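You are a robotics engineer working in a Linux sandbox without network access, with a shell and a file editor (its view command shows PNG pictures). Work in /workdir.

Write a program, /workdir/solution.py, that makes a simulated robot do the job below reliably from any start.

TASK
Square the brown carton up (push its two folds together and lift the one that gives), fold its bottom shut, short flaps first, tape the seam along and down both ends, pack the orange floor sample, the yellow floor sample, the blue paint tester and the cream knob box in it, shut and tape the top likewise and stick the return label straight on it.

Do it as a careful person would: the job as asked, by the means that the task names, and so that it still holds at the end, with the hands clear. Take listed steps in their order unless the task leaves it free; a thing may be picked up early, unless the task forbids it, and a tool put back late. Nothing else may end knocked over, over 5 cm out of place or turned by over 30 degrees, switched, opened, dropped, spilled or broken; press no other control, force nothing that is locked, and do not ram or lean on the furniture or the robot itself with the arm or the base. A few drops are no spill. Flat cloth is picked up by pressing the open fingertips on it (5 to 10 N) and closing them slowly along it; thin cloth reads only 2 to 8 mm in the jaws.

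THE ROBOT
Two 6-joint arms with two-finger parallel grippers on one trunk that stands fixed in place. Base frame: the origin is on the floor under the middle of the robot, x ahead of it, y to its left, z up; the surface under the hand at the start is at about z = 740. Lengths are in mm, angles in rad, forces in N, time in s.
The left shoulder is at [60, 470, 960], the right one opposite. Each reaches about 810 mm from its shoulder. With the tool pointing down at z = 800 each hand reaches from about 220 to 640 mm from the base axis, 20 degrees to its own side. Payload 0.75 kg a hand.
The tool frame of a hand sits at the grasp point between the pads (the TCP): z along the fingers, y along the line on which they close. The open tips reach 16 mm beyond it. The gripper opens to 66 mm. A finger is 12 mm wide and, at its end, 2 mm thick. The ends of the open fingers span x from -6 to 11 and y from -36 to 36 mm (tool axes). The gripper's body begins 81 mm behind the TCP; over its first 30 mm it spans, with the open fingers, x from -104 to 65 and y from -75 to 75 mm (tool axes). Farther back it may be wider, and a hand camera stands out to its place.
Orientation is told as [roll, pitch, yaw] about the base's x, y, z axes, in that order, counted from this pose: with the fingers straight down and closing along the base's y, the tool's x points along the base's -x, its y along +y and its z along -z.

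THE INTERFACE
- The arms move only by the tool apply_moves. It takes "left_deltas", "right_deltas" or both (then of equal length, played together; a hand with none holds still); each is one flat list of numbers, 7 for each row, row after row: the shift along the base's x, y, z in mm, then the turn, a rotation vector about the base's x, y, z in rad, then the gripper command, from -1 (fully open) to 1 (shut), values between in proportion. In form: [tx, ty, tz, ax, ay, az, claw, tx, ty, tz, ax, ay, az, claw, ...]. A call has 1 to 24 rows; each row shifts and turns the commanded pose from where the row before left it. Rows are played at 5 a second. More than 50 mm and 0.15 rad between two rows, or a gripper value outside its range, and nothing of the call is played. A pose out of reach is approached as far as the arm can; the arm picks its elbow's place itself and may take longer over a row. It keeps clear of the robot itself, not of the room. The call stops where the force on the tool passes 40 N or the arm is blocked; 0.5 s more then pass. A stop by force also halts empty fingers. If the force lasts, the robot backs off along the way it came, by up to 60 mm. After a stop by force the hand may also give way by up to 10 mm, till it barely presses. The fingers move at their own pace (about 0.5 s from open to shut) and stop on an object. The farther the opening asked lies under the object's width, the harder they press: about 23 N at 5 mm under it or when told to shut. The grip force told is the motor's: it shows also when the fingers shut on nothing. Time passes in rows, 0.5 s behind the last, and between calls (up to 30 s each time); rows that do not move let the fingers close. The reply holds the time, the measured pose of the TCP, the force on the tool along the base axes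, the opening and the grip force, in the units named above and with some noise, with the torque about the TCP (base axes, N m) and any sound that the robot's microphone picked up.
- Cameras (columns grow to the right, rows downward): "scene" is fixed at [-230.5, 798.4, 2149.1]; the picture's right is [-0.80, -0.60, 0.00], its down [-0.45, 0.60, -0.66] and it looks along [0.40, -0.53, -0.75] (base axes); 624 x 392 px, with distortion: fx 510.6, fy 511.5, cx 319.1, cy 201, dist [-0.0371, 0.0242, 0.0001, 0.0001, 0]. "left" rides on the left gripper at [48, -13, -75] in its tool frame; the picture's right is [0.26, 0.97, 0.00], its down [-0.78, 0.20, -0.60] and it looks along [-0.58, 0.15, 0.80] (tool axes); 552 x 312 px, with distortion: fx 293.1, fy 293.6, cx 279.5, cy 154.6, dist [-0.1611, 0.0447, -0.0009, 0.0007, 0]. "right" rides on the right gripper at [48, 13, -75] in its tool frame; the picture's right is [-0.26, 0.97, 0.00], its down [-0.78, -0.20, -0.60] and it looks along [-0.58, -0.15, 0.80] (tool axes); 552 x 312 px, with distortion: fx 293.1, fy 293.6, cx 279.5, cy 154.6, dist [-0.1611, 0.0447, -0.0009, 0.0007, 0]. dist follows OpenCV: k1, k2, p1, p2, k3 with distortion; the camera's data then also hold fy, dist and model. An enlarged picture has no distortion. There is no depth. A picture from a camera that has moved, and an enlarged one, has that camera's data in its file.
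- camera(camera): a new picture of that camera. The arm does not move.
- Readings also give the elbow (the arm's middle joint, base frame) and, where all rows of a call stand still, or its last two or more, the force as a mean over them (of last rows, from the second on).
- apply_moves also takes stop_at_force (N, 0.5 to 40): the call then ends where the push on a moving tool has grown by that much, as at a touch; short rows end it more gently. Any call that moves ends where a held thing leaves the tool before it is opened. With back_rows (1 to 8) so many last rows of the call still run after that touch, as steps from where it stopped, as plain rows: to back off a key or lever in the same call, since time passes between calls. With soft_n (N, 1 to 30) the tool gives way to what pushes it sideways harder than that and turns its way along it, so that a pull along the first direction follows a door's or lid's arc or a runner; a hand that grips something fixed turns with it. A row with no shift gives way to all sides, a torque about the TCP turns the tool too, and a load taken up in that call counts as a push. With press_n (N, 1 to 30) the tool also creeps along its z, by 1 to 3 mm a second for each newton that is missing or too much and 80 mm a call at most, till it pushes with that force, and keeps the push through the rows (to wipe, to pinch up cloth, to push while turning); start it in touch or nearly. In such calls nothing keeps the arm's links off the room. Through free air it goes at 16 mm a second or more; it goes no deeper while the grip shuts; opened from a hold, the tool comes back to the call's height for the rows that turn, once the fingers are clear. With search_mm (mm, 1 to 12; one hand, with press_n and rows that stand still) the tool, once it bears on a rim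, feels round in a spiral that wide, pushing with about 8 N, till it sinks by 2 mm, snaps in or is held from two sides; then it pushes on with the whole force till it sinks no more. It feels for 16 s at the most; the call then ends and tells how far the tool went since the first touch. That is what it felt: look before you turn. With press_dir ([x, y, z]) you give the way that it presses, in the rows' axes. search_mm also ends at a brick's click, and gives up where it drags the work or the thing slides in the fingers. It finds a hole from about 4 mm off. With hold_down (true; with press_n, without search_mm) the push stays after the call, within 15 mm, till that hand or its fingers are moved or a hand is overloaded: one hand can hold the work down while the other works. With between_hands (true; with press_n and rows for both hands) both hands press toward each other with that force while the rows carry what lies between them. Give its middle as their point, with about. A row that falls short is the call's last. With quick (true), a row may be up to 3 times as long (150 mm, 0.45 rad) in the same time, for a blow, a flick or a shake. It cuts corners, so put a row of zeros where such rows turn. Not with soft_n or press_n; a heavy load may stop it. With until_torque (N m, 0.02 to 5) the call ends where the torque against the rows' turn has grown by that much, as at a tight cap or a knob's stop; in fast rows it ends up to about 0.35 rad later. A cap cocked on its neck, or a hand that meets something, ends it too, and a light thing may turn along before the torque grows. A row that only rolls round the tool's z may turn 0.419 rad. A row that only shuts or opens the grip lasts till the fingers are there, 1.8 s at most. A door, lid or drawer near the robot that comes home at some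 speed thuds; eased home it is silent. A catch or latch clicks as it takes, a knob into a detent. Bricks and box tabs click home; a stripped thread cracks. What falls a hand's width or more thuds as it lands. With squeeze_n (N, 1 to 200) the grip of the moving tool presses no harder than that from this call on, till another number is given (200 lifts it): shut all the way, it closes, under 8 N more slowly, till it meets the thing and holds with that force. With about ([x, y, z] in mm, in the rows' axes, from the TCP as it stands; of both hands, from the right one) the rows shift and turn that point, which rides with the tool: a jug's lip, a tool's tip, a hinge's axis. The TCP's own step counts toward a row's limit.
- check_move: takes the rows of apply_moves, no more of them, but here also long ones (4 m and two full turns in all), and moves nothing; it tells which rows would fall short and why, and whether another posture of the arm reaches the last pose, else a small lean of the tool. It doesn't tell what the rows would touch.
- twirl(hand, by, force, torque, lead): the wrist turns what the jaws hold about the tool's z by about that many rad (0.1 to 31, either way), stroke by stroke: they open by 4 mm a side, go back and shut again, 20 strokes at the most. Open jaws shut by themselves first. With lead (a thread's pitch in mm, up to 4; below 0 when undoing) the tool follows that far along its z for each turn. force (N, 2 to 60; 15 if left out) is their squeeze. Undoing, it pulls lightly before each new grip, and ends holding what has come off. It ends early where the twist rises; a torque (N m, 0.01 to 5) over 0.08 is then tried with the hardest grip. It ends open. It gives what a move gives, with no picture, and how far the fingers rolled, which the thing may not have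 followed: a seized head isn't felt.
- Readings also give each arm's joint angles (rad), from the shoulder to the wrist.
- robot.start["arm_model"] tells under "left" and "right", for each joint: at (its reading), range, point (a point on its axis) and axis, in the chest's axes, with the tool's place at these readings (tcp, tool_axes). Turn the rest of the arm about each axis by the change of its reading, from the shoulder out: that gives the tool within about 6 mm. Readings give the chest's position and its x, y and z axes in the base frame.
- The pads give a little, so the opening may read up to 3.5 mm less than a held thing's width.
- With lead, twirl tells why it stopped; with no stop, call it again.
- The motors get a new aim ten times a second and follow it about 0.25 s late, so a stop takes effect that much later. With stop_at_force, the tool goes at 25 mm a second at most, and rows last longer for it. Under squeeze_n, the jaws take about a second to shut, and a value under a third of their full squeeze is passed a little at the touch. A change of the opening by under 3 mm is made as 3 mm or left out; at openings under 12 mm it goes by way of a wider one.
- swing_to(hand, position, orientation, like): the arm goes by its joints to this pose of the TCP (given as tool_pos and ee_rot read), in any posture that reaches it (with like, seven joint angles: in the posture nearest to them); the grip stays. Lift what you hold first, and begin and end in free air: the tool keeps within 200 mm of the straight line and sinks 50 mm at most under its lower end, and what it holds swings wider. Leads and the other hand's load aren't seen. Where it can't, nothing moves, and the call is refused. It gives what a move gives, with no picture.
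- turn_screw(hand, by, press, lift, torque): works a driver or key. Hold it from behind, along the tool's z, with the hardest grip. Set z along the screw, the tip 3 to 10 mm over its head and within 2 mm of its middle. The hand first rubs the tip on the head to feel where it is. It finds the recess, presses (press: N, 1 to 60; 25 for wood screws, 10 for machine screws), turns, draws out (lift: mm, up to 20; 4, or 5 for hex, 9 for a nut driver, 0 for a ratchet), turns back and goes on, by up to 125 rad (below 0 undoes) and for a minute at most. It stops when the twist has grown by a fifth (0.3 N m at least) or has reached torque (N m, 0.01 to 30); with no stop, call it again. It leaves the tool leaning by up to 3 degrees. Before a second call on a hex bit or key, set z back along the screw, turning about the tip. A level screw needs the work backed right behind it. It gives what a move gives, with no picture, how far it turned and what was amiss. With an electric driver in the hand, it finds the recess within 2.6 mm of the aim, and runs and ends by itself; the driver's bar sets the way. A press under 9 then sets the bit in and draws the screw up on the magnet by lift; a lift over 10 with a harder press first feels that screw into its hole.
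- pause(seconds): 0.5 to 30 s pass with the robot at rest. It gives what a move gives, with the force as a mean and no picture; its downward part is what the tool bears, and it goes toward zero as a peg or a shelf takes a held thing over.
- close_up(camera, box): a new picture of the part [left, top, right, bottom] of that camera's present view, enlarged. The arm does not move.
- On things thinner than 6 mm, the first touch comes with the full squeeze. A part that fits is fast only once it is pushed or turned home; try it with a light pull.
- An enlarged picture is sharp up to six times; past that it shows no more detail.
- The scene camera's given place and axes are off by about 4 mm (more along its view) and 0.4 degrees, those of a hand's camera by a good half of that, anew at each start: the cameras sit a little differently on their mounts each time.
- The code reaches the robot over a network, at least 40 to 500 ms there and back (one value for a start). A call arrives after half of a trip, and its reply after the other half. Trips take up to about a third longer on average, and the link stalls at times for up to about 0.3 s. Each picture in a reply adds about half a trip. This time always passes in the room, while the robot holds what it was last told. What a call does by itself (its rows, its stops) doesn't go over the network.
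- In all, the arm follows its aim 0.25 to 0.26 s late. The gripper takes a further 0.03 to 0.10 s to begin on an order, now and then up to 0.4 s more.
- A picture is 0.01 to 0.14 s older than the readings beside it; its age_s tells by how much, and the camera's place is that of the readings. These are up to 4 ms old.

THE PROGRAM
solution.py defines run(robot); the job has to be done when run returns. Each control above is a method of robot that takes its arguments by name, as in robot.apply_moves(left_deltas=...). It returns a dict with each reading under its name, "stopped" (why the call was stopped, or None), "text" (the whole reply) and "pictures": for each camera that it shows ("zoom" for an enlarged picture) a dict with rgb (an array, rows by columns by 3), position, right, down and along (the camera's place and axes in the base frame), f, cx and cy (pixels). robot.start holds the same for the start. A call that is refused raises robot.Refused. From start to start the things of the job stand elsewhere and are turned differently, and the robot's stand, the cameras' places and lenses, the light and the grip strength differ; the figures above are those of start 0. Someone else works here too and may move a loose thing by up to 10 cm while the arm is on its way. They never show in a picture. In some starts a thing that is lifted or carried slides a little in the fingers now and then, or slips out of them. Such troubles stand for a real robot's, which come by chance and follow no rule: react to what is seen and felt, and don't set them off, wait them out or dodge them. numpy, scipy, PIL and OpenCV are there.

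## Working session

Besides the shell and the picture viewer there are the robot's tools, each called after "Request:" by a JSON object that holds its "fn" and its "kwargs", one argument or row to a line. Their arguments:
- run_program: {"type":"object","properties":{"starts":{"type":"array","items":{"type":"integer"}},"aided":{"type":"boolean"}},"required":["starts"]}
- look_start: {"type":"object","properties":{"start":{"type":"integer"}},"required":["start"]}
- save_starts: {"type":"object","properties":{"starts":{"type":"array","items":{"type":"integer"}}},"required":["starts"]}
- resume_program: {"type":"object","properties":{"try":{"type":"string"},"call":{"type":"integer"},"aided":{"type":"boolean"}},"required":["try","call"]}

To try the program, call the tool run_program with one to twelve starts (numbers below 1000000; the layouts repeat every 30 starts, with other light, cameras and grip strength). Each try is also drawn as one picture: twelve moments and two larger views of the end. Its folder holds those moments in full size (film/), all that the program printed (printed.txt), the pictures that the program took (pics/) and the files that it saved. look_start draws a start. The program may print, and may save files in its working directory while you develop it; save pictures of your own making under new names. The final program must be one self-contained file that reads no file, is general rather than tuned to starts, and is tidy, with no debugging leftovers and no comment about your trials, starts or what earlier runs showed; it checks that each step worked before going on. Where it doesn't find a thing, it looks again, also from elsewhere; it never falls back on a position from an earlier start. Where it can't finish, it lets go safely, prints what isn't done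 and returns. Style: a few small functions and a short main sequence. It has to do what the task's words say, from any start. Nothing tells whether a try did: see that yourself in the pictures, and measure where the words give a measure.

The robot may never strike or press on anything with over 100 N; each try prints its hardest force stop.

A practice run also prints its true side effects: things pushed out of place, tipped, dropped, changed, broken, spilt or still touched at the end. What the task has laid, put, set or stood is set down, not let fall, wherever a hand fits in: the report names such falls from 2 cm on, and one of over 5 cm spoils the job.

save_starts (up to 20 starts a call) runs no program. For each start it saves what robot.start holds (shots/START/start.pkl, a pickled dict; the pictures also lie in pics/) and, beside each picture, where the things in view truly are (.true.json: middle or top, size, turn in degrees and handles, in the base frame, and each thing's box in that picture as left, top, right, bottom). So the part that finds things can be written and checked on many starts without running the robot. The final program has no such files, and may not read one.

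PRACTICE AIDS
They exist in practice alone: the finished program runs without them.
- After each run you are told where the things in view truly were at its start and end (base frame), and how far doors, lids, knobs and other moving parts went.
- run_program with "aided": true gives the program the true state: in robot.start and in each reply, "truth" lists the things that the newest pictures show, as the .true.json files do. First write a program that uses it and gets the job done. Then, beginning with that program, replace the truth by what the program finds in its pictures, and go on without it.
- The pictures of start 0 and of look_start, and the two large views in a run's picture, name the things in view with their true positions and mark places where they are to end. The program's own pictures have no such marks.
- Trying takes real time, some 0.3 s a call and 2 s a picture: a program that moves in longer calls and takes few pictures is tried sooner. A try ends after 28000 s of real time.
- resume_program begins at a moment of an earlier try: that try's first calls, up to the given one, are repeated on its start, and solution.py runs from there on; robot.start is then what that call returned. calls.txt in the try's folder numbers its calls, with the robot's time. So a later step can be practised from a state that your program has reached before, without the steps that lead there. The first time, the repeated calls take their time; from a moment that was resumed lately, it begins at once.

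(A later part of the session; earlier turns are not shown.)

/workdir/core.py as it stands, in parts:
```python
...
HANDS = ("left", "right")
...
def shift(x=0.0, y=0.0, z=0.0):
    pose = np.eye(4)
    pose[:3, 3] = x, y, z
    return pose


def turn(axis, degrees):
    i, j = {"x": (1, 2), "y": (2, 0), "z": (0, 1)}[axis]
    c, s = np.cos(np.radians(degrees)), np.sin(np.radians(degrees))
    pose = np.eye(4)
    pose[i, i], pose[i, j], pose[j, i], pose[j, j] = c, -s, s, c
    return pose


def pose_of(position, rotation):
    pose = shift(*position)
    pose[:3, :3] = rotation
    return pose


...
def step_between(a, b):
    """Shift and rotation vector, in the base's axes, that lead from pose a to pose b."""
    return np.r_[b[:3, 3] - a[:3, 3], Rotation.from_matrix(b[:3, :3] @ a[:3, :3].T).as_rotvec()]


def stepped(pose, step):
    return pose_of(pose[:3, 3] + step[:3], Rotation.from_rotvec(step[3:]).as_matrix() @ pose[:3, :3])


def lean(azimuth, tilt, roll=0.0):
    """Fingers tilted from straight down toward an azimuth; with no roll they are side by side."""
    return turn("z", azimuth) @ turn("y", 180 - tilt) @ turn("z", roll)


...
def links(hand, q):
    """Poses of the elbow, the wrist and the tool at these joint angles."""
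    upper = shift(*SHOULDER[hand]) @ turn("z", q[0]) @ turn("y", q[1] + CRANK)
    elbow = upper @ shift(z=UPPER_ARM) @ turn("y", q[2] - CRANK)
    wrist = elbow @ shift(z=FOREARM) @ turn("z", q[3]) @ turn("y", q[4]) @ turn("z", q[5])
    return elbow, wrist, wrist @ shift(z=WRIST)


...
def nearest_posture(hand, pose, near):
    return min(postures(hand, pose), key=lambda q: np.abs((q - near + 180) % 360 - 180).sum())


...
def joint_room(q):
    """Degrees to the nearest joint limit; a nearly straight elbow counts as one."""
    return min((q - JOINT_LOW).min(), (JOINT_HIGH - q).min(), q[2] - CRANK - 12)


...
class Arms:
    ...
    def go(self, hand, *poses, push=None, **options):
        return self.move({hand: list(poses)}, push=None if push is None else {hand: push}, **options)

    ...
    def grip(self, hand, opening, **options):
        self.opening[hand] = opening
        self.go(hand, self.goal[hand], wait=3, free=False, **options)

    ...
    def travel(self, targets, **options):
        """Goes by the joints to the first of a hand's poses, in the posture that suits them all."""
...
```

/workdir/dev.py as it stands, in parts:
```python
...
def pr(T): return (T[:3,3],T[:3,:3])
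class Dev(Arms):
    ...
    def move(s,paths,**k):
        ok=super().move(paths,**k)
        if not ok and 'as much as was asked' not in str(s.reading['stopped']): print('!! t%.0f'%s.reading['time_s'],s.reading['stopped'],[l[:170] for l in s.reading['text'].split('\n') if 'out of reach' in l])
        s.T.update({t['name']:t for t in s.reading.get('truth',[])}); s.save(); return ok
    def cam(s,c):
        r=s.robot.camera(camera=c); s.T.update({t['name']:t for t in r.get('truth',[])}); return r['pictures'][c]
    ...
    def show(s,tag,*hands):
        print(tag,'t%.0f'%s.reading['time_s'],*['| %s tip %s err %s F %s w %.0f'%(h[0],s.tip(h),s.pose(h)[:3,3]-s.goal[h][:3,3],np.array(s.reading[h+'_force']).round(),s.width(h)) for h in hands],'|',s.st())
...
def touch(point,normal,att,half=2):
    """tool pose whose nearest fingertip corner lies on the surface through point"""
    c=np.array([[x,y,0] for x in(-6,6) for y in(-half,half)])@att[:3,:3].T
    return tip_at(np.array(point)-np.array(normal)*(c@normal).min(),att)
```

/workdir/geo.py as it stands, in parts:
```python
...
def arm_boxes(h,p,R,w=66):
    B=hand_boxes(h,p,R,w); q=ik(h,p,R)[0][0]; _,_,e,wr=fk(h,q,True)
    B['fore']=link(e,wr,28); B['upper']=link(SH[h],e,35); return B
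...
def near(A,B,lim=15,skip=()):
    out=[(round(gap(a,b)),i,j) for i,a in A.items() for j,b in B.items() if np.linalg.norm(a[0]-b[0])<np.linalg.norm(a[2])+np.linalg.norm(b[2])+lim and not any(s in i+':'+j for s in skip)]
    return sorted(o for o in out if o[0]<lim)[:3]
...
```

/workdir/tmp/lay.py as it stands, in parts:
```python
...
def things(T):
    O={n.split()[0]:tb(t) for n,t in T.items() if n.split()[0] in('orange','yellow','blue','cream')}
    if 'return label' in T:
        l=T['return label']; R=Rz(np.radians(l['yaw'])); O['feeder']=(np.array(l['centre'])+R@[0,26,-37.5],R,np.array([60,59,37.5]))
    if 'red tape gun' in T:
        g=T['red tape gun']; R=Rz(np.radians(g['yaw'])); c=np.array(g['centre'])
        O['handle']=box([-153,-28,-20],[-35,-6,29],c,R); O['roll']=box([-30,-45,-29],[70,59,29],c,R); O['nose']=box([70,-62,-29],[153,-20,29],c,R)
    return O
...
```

View /workdir/tmp/a.png

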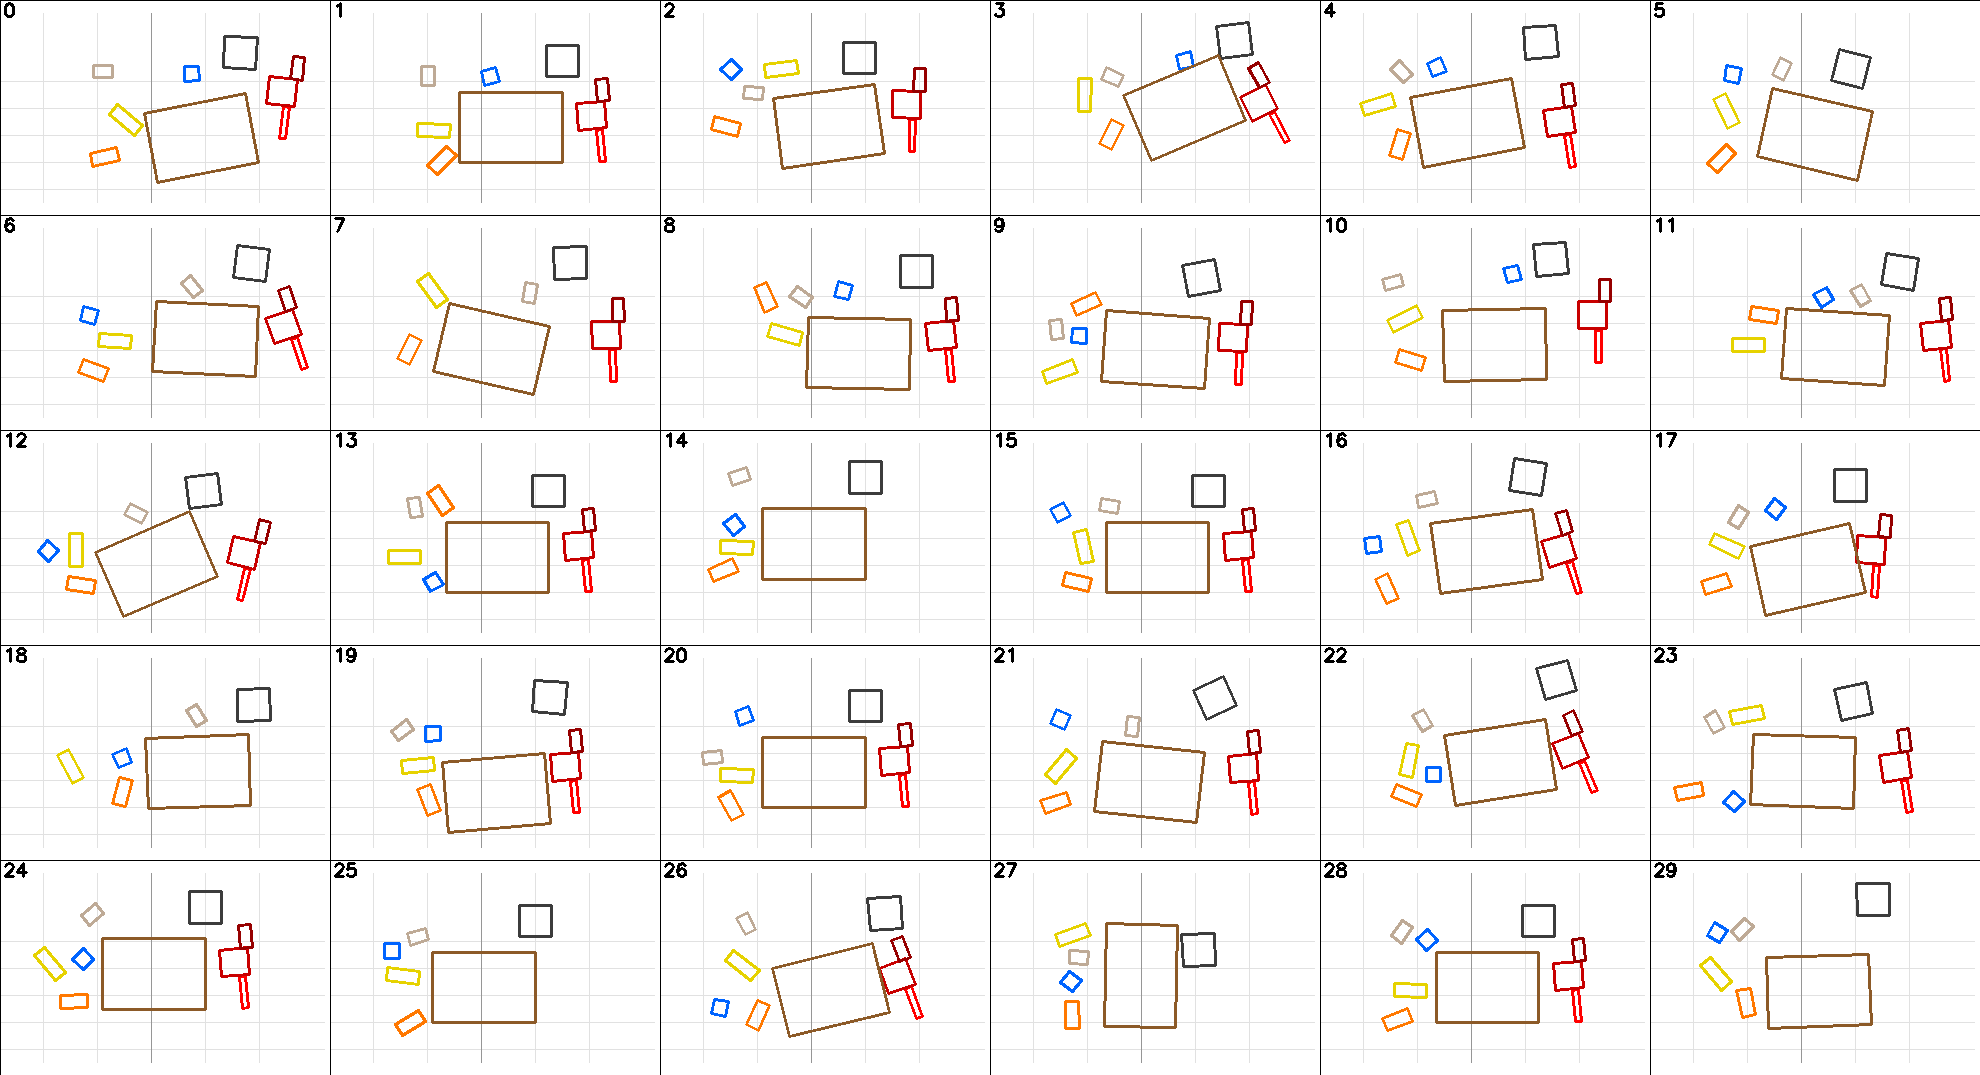

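```bash
cd /workdir
cat > steps.py <<'E'
from dev import *
SG={'left':1,'right':-1}
def rot(T): return pose_of([0,0,0],T[:3,:3])
def sc(p): return np.sin(np.radians(p)),np.cos(np.radians(p))
def both(f): return {h:f(h) for h in HANDS}
def standing(a):
    a.cam('scene'); c=a.T['brown carton']; return shift(*c['centre'][:2],918)@turn('z',c['yaw']+90)@shift(81.5)
def stand_up(a,C0,end):
    d=step_between(C0,end); yaw0=np.degrees(np.arctan2(C0[1,0],C0[0,0])); yaw1=np.degrees(np.arctan2(end[1,0],end[0,0]))
    def Cs(s): return shift(*(C0[:3,3]+s*d[:3]))@shift(z=48*np.sin(np.pi*s)**0.6)@turn('z',yaw0+s*(yaw1-yaw0))@turn('y',90*s)
    def H(h,s,d=0): return Cs(s)@shift(-47,SG[h]*111.5)@turn('z',-SG[h]*(3+s*(12 if h=='left' else 6)))@shift(-54-d,0,22*(1-s*0)+d*0.2*(1-s))@lean(0,76)
    a.opening={'left':44,'right':44}
    S=np.linspace(0,1,13)
    a.travel({h:[shift(z=170)@H(h,0,70)]+[H(h,s) for s in S] for h in HANDS})
    a.move({h:[shift(z=30)@H(h,0,70),H(h,0,55),H(h,0)] for h in HANDS}); a.move({h:[H(h,0)] for h in HANDS})
    a.opening={'left':0,'right':0}; a.move({h:[H(h,0)] for h in HANDS},wait=3,free=False); a.show('pinch',*HANDS)
    a.move({h:[H(h,s) for s in S[1:]] for h in HANDS},step=12,free=False)
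    a.move({h:[shift(z=-6)@H(h,1)] for h in HANDS},step=2,free=False); a.show('down',*HANDS)
    a.opening={'left':44,'right':44}; a.move({h:[a.goal[h]] for h in HANDS},wait=3,free=False)
    a.move({h:[shift(-25,0,0)@H(h,1,55)] for h in HANDS},step=20); a.show('free',*HANDS)
def fold_short(a,B):
    def N(h,p): s,c=sc(p); return np.array([0,SG[h]*c,s])
    def P(h,p,r=45,off=0):
        s,c=sc(p); n=N(h,p)
        return B@touch(np.array([0,SG[h]*(110-r*s),r*c])+n*(3+off),n,lean(-90*SG[h],np.interp(p,(0,90,130,155),(45,25,15,3)),180))
    A=range(0,161,10); a.opening={'left':0,'right':0}
    a.travel({h:[P(h,0,115,50)]+[P(h,p) for p in A] for h in HANDS})
    a.move({h:[P(h,0,45,30),P(h,0,45,12)] for h in HANDS}); a.show('near',*HANDS)
    for part in (A[:5],A[5:10],A[10:]):
        a.move({h:[P(h,p) for p in part] for h in HANDS},push={h:[-B[:3,:3]@N(h,p)*np.interp(p,(0,50,100),(2,4,4.5)) for p in part] for h in HANDS},step=6,free=False); a.show(part[-1],*HANDS)
    a.move({h:[a.goal[h]] for h in HANDS},wait=10,free=False)
    a.move({h:[P(h,p) for p in (140,120,100,80)]+[P(h,80,45,80)] for h in HANDS},push={h:[0,0,0] for h in HANDS},step=10); a.show('free',*HANDS)
def fold_long(a,B,far=-36):
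    L,R=HANDS; Rm=B[:3,:3]
    def pinch(p,d=0): return B@shift(81.5,0,3.5)@turn('y',-p)@shift(0,55+d*0.3,58+d)@lean(-90,45)
    def N(side,p): s,c=sc(p); return np.array([side*c,0,s])
    def spot(side,p,y,r,off): s,c=sc(p); return np.array([side*(80-r*s),y,3.5+r*c])+N(side,p)*(3+off)
    def PR(p,r=None,off=0): return B@touch(spot(-1,p,np.interp(p,(40,80),(25,-25)),r or np.interp(p,(40,90),(62,50)),off),N(-1,p),lean(0,np.interp(p,(0,90),(50,30))))
    def PL(p,off=0): return B@touch(spot(1,p,50,np.interp(p,(40,90),(58,47)),off),N(1,p),lean(-90,45),0)@shift(y=-33)
    a.opening={L:50,R:0}
    a.move({h:[shift(0,SG[h]*50,50)@a.goal[h]] for h in HANDS})
    a.travel({L:[pinch(far,80),pinch(far),PL(0),PL(90)],R:[PR(0,130,50),PR(0),PR(90)]})
    a.move({L:[pinch(far,40),pinch(far)],R:[PR(0,62,40),PR(0,62,14)]}); a.grip(L,0); a.show('brace',L,R)
    for part in ((0,10,20),(30,40,50),(60,70,80,90)):
        a.go(R,*[PR(p) for p in part],push=[-Rm@N(-1,p)*np.interp(p,(0,50,90),(2,4,6)) for p in part],step=6,free=False); a.show(part[-1],L,R)
    a.go(R,PR(90),push=[0,0,-11],free=False); a.show('pin',L,R)
    a.grip(L,66); a.contact[L]=np.array([2,33,16.])
    a.go(L,PL(far*0.6,12),PL(0,4),step=8,free=False); a.show('pad',L,R)
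    for part in ((10,20),(30,40,50),(60,70,80,90)):
        a.go(L,*[PL(p) for p in part],push=[-Rm@N(1,p)*np.interp(p,(0,50,90),(2,4,6)) for p in part],step=6,free=False); a.show(part[-1],L,R)
    a.contact[L]=np.array([2,0,16.]); a.go(L,PL(90),push=[0,0,-14],free=False)
    a.go(R,PR(90,50,60),push=[0,0,0],step=10); a.show('held',L,R)
E
cat > solution.py <<'E'
import sys
sys.path.insert(0,'/workdir')
from steps import *
def run(robot):
    a=Dev(robot)
    a.go('left',shift(y=20,z=100)@a.goal['left']); a.go('right',shift(x=-20,y=-100,z=100)@a.goal['right'])
    stand_up(a,shift(469,64,823),shift(395,-75,870.5)@turn('z',30))
    B=standing(a); print(B[:3,3]); fold_short(a,B)
    B=standing(a); print(B[:3,3]); fold_long(a,B); a.cam('scene'); a.cam('left')
E
cat > fake.py <<'E'
"""offline stand-in for the robot: plays rows on the kinematic model and reports the tightest joints / gaps"""
from dev import *
import dev
class Fake:
    def __init__(s,q={'left':[-52,6,79,0,96,-52],'right':[40,-6,97,0,90,40]},truth=()):
        s.q={h:np.array(q[h],float) for h in HANDS}; s.w={h:66. for h in HANDS}; s.t=0.; s.truth=list(truth); s.things=lambda:{}; s.start=s.read(); s.n=0
    def read(s):
        r={'time_s':s.t,'stopped':None,'text':'','truth':s.truth,'pictures':{'scene':None,'left':None,'right':None}}
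        for h in HANDS:
            T=links(h,s.q[h])[2]; q=np.radians(s.q[h]*([-1,1,1,-1,1,-1] if h=='left' else 1))
            r.update({h+'_tool_pos':T[:3,3],h+'_ee_rot':Rotation.from_matrix((T@turn('y',180))[:3,:3]).as_euler('xyz'),h+'_joint angles':np.insert(q,2,0),h+'_gripper_width':s.w[h],h+'_force':np.zeros(3)})
        return r
    def apply_moves(s,**k):
        s.n+=1; rows={h:np.reshape(k[h+'_deltas'],(-1,7)) for h in HANDS if h+'_deltas' in k}; worst={}
        for i in range(len(next(iter(rows.values())))):
            for h in rows:
                T=stepped(links(h,s.q[h])[2],rows[h][i,:6]); q=nearest_posture(h,T,s.q[h]); q=s.q[h]+(q-s.q[h]+180)%360-180; s.q[h]=q; s.w[h]=33*(1-rows[h][i,6])
                if joint_room(q)<6: worst[h]=min(worst.get(h,(99,)),(round(joint_room(q)),str(q.round())))
            s.t+=0.2
            if i%2==0:
                S={h:geo.arm_boxes(h,*pr(links(h,s.q[h])[2]),s.w[h]) for h in HANDS}
                for key,g in [(h+'-room',geo.near(S[h],{**geo.ROOM,**s.things()},8,('_0:','_1:'))) for h in rows]+[('LR',geo.near(S['left'],S['right'],12))]:
                    if g: worst[key]=min(worst.get(key,(99,)),g[0])
        if worst: print('   call',s.n,worst)
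        return s.read()
    def swing_to(s,hand,like,**k):
        s.n+=1; print('   call',s.n,'swing',hand); s.q[hand]=np.degrees(np.delete(like,2))*([-1,1,1,-1,1,-1] if hand=='left' else 1); return s.read()
    def camera(s,camera): return s.read()
    def pause(s,seconds): return s.read()
Dev.save=lambda s:None
Dev.show=lambda s,tag,*h:print(tag,end=' | ')
E
python3 - <<'E'
import sys; sys.path.insert(0,'/workdir')
from fake import *
import solution
solution.run(Fake(truth=[{'name':'brown carton','centre':[395-70.6,-75-40.7,871],'yaw':-60}]))
E
```

```text
   call 1 {'left': (3, '[-50.   9.  55.   0. 117. -50.]')}
   call 3 {'left': (4, '[-52.   8.  58.   4. 116. -53.]')}
   call 4 {'left': (4, '[ -72.   32.  131.  105.   71. -163.]')}
   call 5 {'left': (4, '[ -68.   33.  129.  110.   69. -163.]')}
   call 6 {'left': (4, '[ -68.   33.  129.  110.   69. -163.]')}
pinch | down |    call 11 {'right': (2, '[ 33.  41.  33.  11. 118.   6.]')}
free | [395. -75. 918.]
   call 12 {'right': (3, '[ 31.  42.  35.  14. 117.  12.]'), 'left': (-5, '[ -56.   -6.  113.   -7.   28. -172.]')}
   call 13 {'left': (-6, '[ -57.   -2.  113.   -6.   25. -173.]')}
near |    call 14 {'left': (-9, '[ -58.   15.   97.   -3.   30. -176.]')}
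40 |    call 15 {'left': (-11, '[ -58.   28.   78.   -1.   50. -178.]')}
90 |    call 16 {'left': (-11, '[ -58.   29.   77.   -1.   51. -178.]')}
160 |    call 17 {'left': (-11, '[ -58.   42.   59.    0.   78. -178.]')}
   call 18 {'left': (-11, '[ -57.   19.   74.   -1.   59. -178.]')}
free | [395. -75. 918.]
   call 19 {'left': (-9, '[ -57.   17.   76.   -2.   60. -176.]')}
   call 20 {'left': (-1, '[ -53.   13.   76.   -4.   64. -168.]')}
brace | 20 | 50 | 90 | pin | pad | 20 | 50 | 90 | held | 
```

```bash
cd /workdir; python3 - <<'E'
s=open('steps.py').read()
s=s.replace("a.move({h:[shift(-25,0,0)@H(h,1,55)] for h in HANDS},step=20)","a.move({h:[H(h,1,55)@turn('y',-20)] for h in HANDS},step=20)")
i,j=s.index('def fold_short'),s.index('def fold_long')
s=s[:i]+'''def fold_short(a,B):
    def N(h,p): s,c=sc(p); return np.array([0,SG[h]*c,s])
    def P(h,p,r=None,off=0):
        s,c=sc(p); n=N(h,p); r=r or np.interp(p,(60,150),(48,36))
        return B@touch(np.array([-15*np.interp(p,(40,120),(0,1)),SG[h]*(110-r*s),r*c])+n*(3+off),n,lean(-90*SG[h],np.interp(p,(0,90,130),(42,28,21)),-90*SG[h]),1)@shift(y=-SG[h]*34)
    A=range(0,161,10); a.opening={'left':66,'right':66}
    for h in HANDS: a.contact[h]=np.array([2,SG[h]*34,16.])
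    a.travel({h:[P(h,0,115,50)]+[P(h,p) for p in A] for h in HANDS})
    a.move({h:[P(h,0,48,30),P(h,0,48,12)] for h in HANDS}); a.show('near',*HANDS)
    for part in (A[:5],A[5:10],A[10:]):
        a.move({h:[P(h,p) for p in part] for h in HANDS},push={h:[-B[:3,:3]@N(h,p)*np.interp(p,(0,50,100,160),(2,3.5,4.5,7)) for p in part] for h in HANDS},step=6,free=False); a.show(part[-1],*HANDS)
    a.move({h:[a.goal[h]] for h in HANDS},wait=10,free=False)
    a.move({h:[P(h,p) for p in (140,120,100,80)]+[P(h,80,45,80)] for h in HANDS},push={h:[0,0,0] for h in HANDS},step=10); a.show('free',*HANDS)
    for h in HANDS: a.contact[h]=np.array([2,0,16.])
'''+s[j:]
open('steps.py','w').write(s)
E
cat > tmp/f.py <<'E'
import sys; sys.path.insert(0,'/workdir')
from fake import *
import solution, steps
f=Fake(truth=[{'name':'brown carton','centre':[395-70.6,-75-40.7,871],'yaw':-60}])
B=shift(395,-75,918)@turn('z',30)
f.things=lambda:{k:v for k,v in Sb(B).items() if k in('front_b','back_b','front','back')} if 12<=f.n<=18 else {}
solution.run(f)
for h in HANDS: 
    att=lean(-90*steps.SG[h],21,-90*steps.SG[h]); print(h,'y',att[:3,1],'x',att[:3,0])
E
python3 tmp/f.py
```

```text
   call 1 {'left': (3, '[-50.   9.  55.   0. 117. -50.]')}
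   call 3 {'left': (4, '[-52.   8.  58.   4. 116. -53.]')}
   call 4 {'left': (4, '[ -72.   32.  131.  105.   71. -163.]')}
   call 5 {'left': (4, '[ -68.   33.  129.  110.   69. -163.]')}
   call 6 {'left': (4, '[ -68.   33.  129.  110.   69. -163.]')}
pinch | down | free | [395. -75. 918.]
near | 40 |    call 15 {'right-room': (7, 'cam', 'front_b')}
90 |    call 16 {'left-room': (-15, 'd405', 'back_b'), 'right-room': (-18, 'd405', 'back_b')}
160 |    call 17 {'left-room': (-14, 'd405', 'back_b'), 'right-room': (-1, 'd405', 'back_b')}
   call 18 {'left-room': (-15, 'd405', 'back_b'), 'right-room': (-14, 'd405', 'back_b')}
free | [395. -75. 918.]
brace | 20 | 50 | 90 | pin | pad | 20 | 50 | 90 | held | left y [ 0.   0.9 -0.4] x [-1. -0. -0.]
right y [-0.   0.9  0.4] x [-1.  0. -0.]
```

```bash
cd /workdir; sed -i 's/1)@shift(y=-SG\[h\]\*34)/1)@shift(y=SG[h]*34)/; s/np.array(\[2,SG\[h\]\*34,16.\])/np.array([2,-SG[h]*34,16.])/' steps.py; python3 tmp/f.py
```

```text
   call 1 {'left': (3, '[-50.   9.  55.   0. 117. -50.]')}
   call 3 {'left': (4, '[-52.   8.  58.   4. 116. -53.]')}
   call 4 {'left': (4, '[ -72.   32.  131.  105.   71. -163.]')}
   call 5 {'left': (4, '[ -68.   33.  129.  110.   69. -163.]')}
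   call 6 {'left': (4, '[ -68.   33.  129.  110.   69. -163.]')}
pinch | down | free | [395. -75. 918.]
near | 40 |    call 15 {'right-room': (7, 'cam', 'front_b')}
90 |    call 16 {'left-room': (5, 'cam', 'front_b'), 'right-room': (6, 'cam', 'front_b')}
160 |    call 18 {'left-room': (3, 'cam', 'front_b'), 'right-room': (4, 'cam', 'front_b')}
free | [395. -75. 918.]
brace | 20 | 50 | 90 | pin | pad | 20 | 50 | 90 | held | left y [ 0.   0.9 -0.4] x [-1. -0. -0.]
right y [-0.   0.9  0.4] x [-1.  0. -0.]
```

Request:
{"fn": "resume_program", "kwargs": {
  "try": "034_start20",
  "call": 52,
  "aided": true
}}

```text
start 20: the program ran to its end; ended at 181 s after 38 calls; force stops 0; side effects: sample carton left bottom is still touched; sample carton back bottom is still touched; sample carton front bottom is still touched; picture: runs/053_start20/film.png
truly, at the start (base frame, mm): brown carton middle [428.0, 70.0, 742.0], turned -90.0 degrees; orange floor sample middle [304.0, 298.0, 750.0], turned 29.0 degrees; brown carton inside top [383.0, 70.0, 823.0], turned -90.0 degrees; yellow floor sample middle [416.0, 275.0, 750.0], turned -92.0 degrees; blue paint tester middle [637.0, 248.0, 760.0], turned 18.0 degrees; cream knob box middle [484.0, 366.0, 759.0], turned -83.0 degrees; return label middle [648.0, -200.0, 815.0], turned -90.0 degrees; brown carton back bottom flap middle [337.0, -90.0, 751.0], turned to 0.0 degrees (shut 90.0, open 0.0); brown carton front bottom flap middle [337.0, 70.0, 742.0], turned to 0.0 degrees (shut 90.0, open 0.0); brown carton back wall middle [428.0, -90.0, 751.0], turned to 178.0 degrees (shut 90.0, open 0.0); brown carton left bottom flap middle [341.0, 100.0, 748.0], turned to 0.0 degrees (shut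 90.0, open 0.0); brown carton left wall middle [428.0, 100.0, 748.0], turned to 2.0 degrees (shut 90.0, open 0.0); brown carton left top flap middle [515.0, 100.0, 748.0], turned to 0.0 degrees (shut 90.0, open 0.0); brown carton back top flap middle [519.0, -90.0, 751.0], turned to 0.0 degrees (shut 90.0, open 0.0); brown carton front top flap middle [519.0, 70.0, 742.0], turned to 0.0 degrees (shut 90.0, open 0.0); red tape gun middle [452.0, -318.0, 769.0], turned 5.0 degrees
truly, at the end (base frame, mm): brown carton middle [349.0, -133.0, 914.0], turned -39.0 degrees; orange floor sample middle [304.0, 298.0, 750.0], turned 29.0 degrees; brown carton inside top [407.0, -62.0, 928.0], turned -39.0 degrees; yellow floor sample middle [416.0, 275.0, 750.0], turned -92.0 degrees; blue paint tester middle [637.0, 248.0, 760.0], turned 18.0 degrees; cream knob box middle [484.0, 366.0, 759.0], turned -83.0 degrees; return label middle [648.0, -200.0, 815.0], turned -90.0 degrees; brown carton front bottom flap middle [369.0, -108.0, 999.0], turned to 1.8 degrees (shut 90.0, open 0.0); brown carton left bottom flap middle [347.0, -19.0, 916.0], turned to 112.3 degrees (shut 90.0, open 0.0); brown carton back bottom flap middle [435.0, -31.0, 921.0], turned to 88.5 degrees (shut 90.0, open 0.0); brown carton left wall middle [312.0, -3.0, 886.0], turned to 89.4 degrees (shut 90.0, open 0.0); brown carton back wall middle [448.0, -15.0, 858.0], turned to 90.6 degrees (shut 90.0, open 0.0); brown carton right bottom flap middle [463.0, -107.0, 927.0], turned to 94.6 degrees (shut 90.0, open 0.0); brown carton left top flap middle [293.0, -26.0, 804.0], turned to 0.6 degrees (shut 90.0, open 0.0); brown carton right wall middle [484.0, -145.0, 886.0], turned to 89.4 degrees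 (shut 90.0, open 0.0); brown carton back top flap middle [450.0, -13.0, 775.0], turned to -50.5 degrees (shut 90.0, open 0.0)
truly, parts that move: brown carton back bottom flap turns from 90 (shut) to 0 (open) degrees: 0 at the start, -37.2 to 88.5 on the way, 88.5 at the end; brown carton front bottom flap turns from 90 (shut) to 0 (open) degrees: 0 at the start, 0 to 9.3 on the way, 1.8 at the end; brown carton back wall turns from 90 (shut) to 0 (open) degrees: 178 at the start, 86.8 to 178 on the way, 90.6 at the end; brown carton left bottom flap turns from 90 (shut) to 0 (open) degrees: 0 at the start, -12.4 to 167.6 on the way, 112.3 at the end; brown carton left wall turns from 90 (shut) to 0 (open) degrees: 2 at the start, 2 to 93.2 on the way, 89.4 at the end; brown carton left top flap turns from 90 (shut) to 0 (open) degrees: 0 at the start, -0.2 to 0.6 on the way, 0.6 at the end; brown carton back top flap turns from 90 (shut) to 0 (open) degrees: 0 at the start, -50.6 to 11.5 on the way, -50.5 at the end; brown carton front top flap turns from 90 (shut) to 0 (open) degrees: 0 at the start, -6.3 to 12.4 on the way, 12.4 at the end
87. ] err [ 4.9 -2.1 -4. ] F [ 0.  0. -4.] w 66 | r tip [ 442.  -172.6  988.2] err [ 1.2  1.6 -2.9] F [ 1.  1. -2.] w 66 | [311.0, -124.0, 871.0] -60.0 90  bbf:-36 lbf:97 lw:92 rbf:95 rw:92
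[381.6 -83.2 918. ]
brace t160 | l tip [451.   10.5 954.6] err [-1.7  0.5 -3.4] F [-4.  3.  2.] w 2 | r tip [ 280.1 -112.8  980.4] err [-1.6 -0.7 -3. ] F [-2. -4. -1.] w 0 | [309.0, -121.0, 872.0] -60.0 90  bbf:-37 lbf:96 lw:91 rbf:95 rw:91
20 t162 | l tip [462.   18.9 954.6] err [ 8.9  8.9 -3.4] F [-1.  4.  0.] w 2 | r tip [313.5 -93.2 980.3] err [-0.2  0.3 -1.4] F [-5. -7. -1.] w 0 | [322.0, -118.0, 882.0] -59.0 94  bbf:-33 fbf:6 lbf:96 lw:91 rbf:95 rw:91
50 t164 | l tip [478.4  33.9 953.2] err [24.9 23.9 -4.7] F [2. 7. 0.] w 2 | r tip [337.3 -89.  957.7] err [-6.4  1.6 -4.4] F [-10.  -9.   0.] w 0 | [343.0, -109.0, 896.0] -56.0 99  bbf:-25 btf:3 fbf:7 lbf:96 lw:91 rbf:95 rw:91
90 t167 | l tip [480.8  35.1 954.3] err [27.2 25.2 -3.7] F [3. 8. 1.] w 3 | r tip [ 359.5 -122.   920.1] err [-8.2 -1.9 -7.3] F [-10. -10.   5.] w 0 | [359.0, -115.0, 871.0] -53.0 90  bbf:-34 btf:12 fbf:2 lbf:96 lw:92 rbf:95 rw:92
pin t168 | l tip [480.8  35.1 954.4] err [27.2 25.2 -3.6] F [2. 6. 1.] w 3 | r tip [ 359.7 -121.9  919.8] err [-8.  -1.8 -7.5] F [-8. -7. 11.] w 0 | [360.0, -115.0, 871.0] -53.0 90  bbf:-34 btf:11 fbf:2 lbf:96 lw:92 rbf:95 rw:92
pad t172 | l tip [425.1   3.9 969.2] err [ 21.5  16.3 -10. ] F [ 9. -3. -4.] w 66 | r tip [ 362.  -122.8  918.8] err [-5.8 -2.6 -8.6] F [-5. -5.  8.] w 0 | [367.0, -110.0, 871.0] -44.0 82  bbf:-13 fbf:7 ftf:-6 lbf:96 lw:88 rbf:95 rw:88
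20 t174 | l tip [412.2  -3.5 970.8] err [28.1 20.2 -6.5] F [12.  0. -1.] w 66 | r tip [ 362.2 -124.   918. ] err [-5.5 -3.8 -9.3] F [-6. -6.  9.] w 0 | [367.0, -111.0, 871.0] -42.0 81  bbf:13 fbf:9 ftf:-5 lbf:96 lw:88 rbf:95 rw:88
50 t176 | l tip [407.2  -5.2 959.5] err [42.7 29.9 -2.5] F [9. 8. 6.] w 66 | r tip [ 362.1 -124.4  918. ] err [-5.6 -4.2 -9.3] F [-8. -7. 14.] w 0 | [365.0, -113.0, 870.0] -42.0 84  bbf:33 fbf:6 ftf:3 lbf:96 lw:89 rbf:95 rw:89
90 t178 | l tip [399.3 -10.1 936.2] err [41.9 29.3  7.4] F [ 3. 12. 19.] w 66 | r tip [ 362.6 -125.4  917.7] err [-5.1 -5.1 -9.6] F [-8. -8. 11.] w 0 | [362.0, -118.0, 870.0] -39.0 89  bbf:68 fbf:2 ftf:12 lbf:96 lw:88 rbf:95 rw:88
held t181 | l tip [386.6 -15.4 920.2] err [29.6 23.8 -8.3] F [ 7.  1. 16.] w 66 | r tip [ 368.5 -120.   985.1] err [ 0.5 -0.1 -2.4] F [-2. -2. -2.] w 0 | [349.0, -133.0, 914.0] -39.0 110  bbf:88 btf:-51 fbf:2 lbf:112 lw:89 rbf:95 rw:89
```

```bash
cd /workdir; head -14 runs/053_start20/printed.txt; tail -26 runs/053_start20/calls.txt | head -8
```

```text
NO RESUME MATCH 60.09999999999995
pinch t118 | l tip [381.4 173.3 838.5] err [-1.7 -3.9 -0.7] F [-1.  1.  2.] w 2 | r tip [383.  -47.3 838.6] err [-0.1  2.1 -0.6] F [-0. -2.  1.] w 2 | [467.0, 66.0, 742.0] -90.0 0  bbf:-36 lbf:-3 lw:91 rbf:-5 rw:91
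down t126 | l tip [349.   35.5 950.7] err [ 0.6 -3.1  1.7] F [ 2. -3. 10.] w 2 | r tip [ 467.2 -164.4  952.4] err [-0.4  4.3  2.4] F [10.  6.  8.] w 2 | [323.0, -116.0, 872.0] -60.0 90  bbf:-36 lbf:-12 lw:92 rbf:-9 rw:92
free t130 | l tip [ 346.    49.5 1003.7] err [-0.1 -4.1 -3.5] F [ 0. -0. -3.] w 43 | r tip [ 475.3 -168.9 1003.8] err [-1.   4.5 -5.5] F [10.  6.  2.] w 44 | [322.0, -116.0, 871.0] -60.0 90  bbf:-36 lbf:-5 lw:91 rbf:-4 rw:91
[392.6 -75.2 918. ]
near t135 | l tip [312.9  59.  939.9] err [-4.1  3.4 -3.2] F [-3.  4. -1.] w 66 | r tip [ 465.1 -205.7  940.6] err [-2.9  0.3 -2.7] F [ 9.  3. -0.] w 66 | [322.0, -116.0, 871.0] -60.0 90  bbf:-36 lbf:-5 lw:91 rbf:-4 rw:91
40 t137 | l tip [340.6  18.5 937. ] err [ 2.6 -0.8  0. ] F [-5.  8.  2.] w 65 | r tip [ 456.4 -180.8  937.3] err [  9.  -11.1   0.4] F [10. -3.  2.] w 65 | [325.0, -117.0, 871.0] -60.0 90  bbf:-36 lbf:40 lw:90 rbf:26 rw:90
90 t140 | l tip [341.9   3.8 904.9] err [ 5.5  0.6 -0.6] F [-2.  4.  3.] w 66 | r tip [ 435.4 -165.7  907.4] err [ 2.7 -2.5  2.1] F [7. 2. 6.] w 66 | [317.0, -121.0, 871.0] -61.0 90  bbf:-36 lbf:91 lw:92 rbf:86 rw:92
160 t143 | l tip [317.5  29.4 868.8] err [ 0.9  3.1 -4.4] F [  6. -10.   0.] w 66 | r tip [ 441.8 -196.   871.2] err [-0.8 -3.9 -2. ] F [-2.  6.  2.] w 66 | [311.0, -126.0, 871.0] -61.0 90  lbf:167 lw:93 rbf:162 rw:93
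free t150 | l tip [336.1  14.  987. ] err [ 4.9 -2.1 -4. ] F [ 0.  0. -4.] w 66 | r tip [ 442.  -172.6  988.2] err [ 1.2  1.6 -2.9] F [ 1.  1. -2.] w 66 | [311.0, -124.0, 871.0] -60.0 90  bbf:-36 lbf:97 lw:92 rbf:95 rw:92
[381.6 -83.2 918. ]
brace t160 | l tip [451.   10.5 954.6] err [-1.7  0.5 -3.4] F [-4.  3.  2.] w 2 | r tip [ 280.1 -112.8  980.4] err [-1.6 -0.7 -3. ] F [-2. -4. -1.] w 0 | [309.0, -121.0, 872.0] -60.0 90  bbf:-37 lbf:96 lw:91 rbf:95 rw:91
20 t162 | l tip [462.   18.9 954.6] err [ 8.9  8.9 -3.4] F [-1.  4.  0.] w 2 | r tip [313.5 -93.2 980.3] err [-0.2  0.3 -1.4] F [-5. -7. -1.] w 0 | [322.0, -118.0, 882.0] -59.0 94  bbf:-33 fbf:6 lbf:96 lw:91 rbf:95 rw:91
50 t164 | l tip [478.4  33.9 953.2] err [24.9 23.9 -4.7] F [2. 7. 0.] w 2 | r tip [337.3 -89.  957.7] err [-6.4  1.6 -4.4] F [-10.  -9.   0.] w 0 | [343.0, -109.0, 896.0] -56.0 99  bbf:-25 btf:3 fbf:7 lbf:96 lw:91 rbf:95 rw:91
65 130.2 s camera
66 133.3 s apply_moves
67 134.7 s apply_moves
68 137.4 s apply_moves
69 140.0 s apply_moves
70 143.2 s apply_moves
71 146.0 s apply_moves
72 150.2 s apply_moves
```

```bash
cd /workdir; ls
```

```text
__pycache__
core.py
dev.py
fake.py
geo.py
lib.py
pics
runs
shots
solution.py
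start0
steps.py
tmp
```

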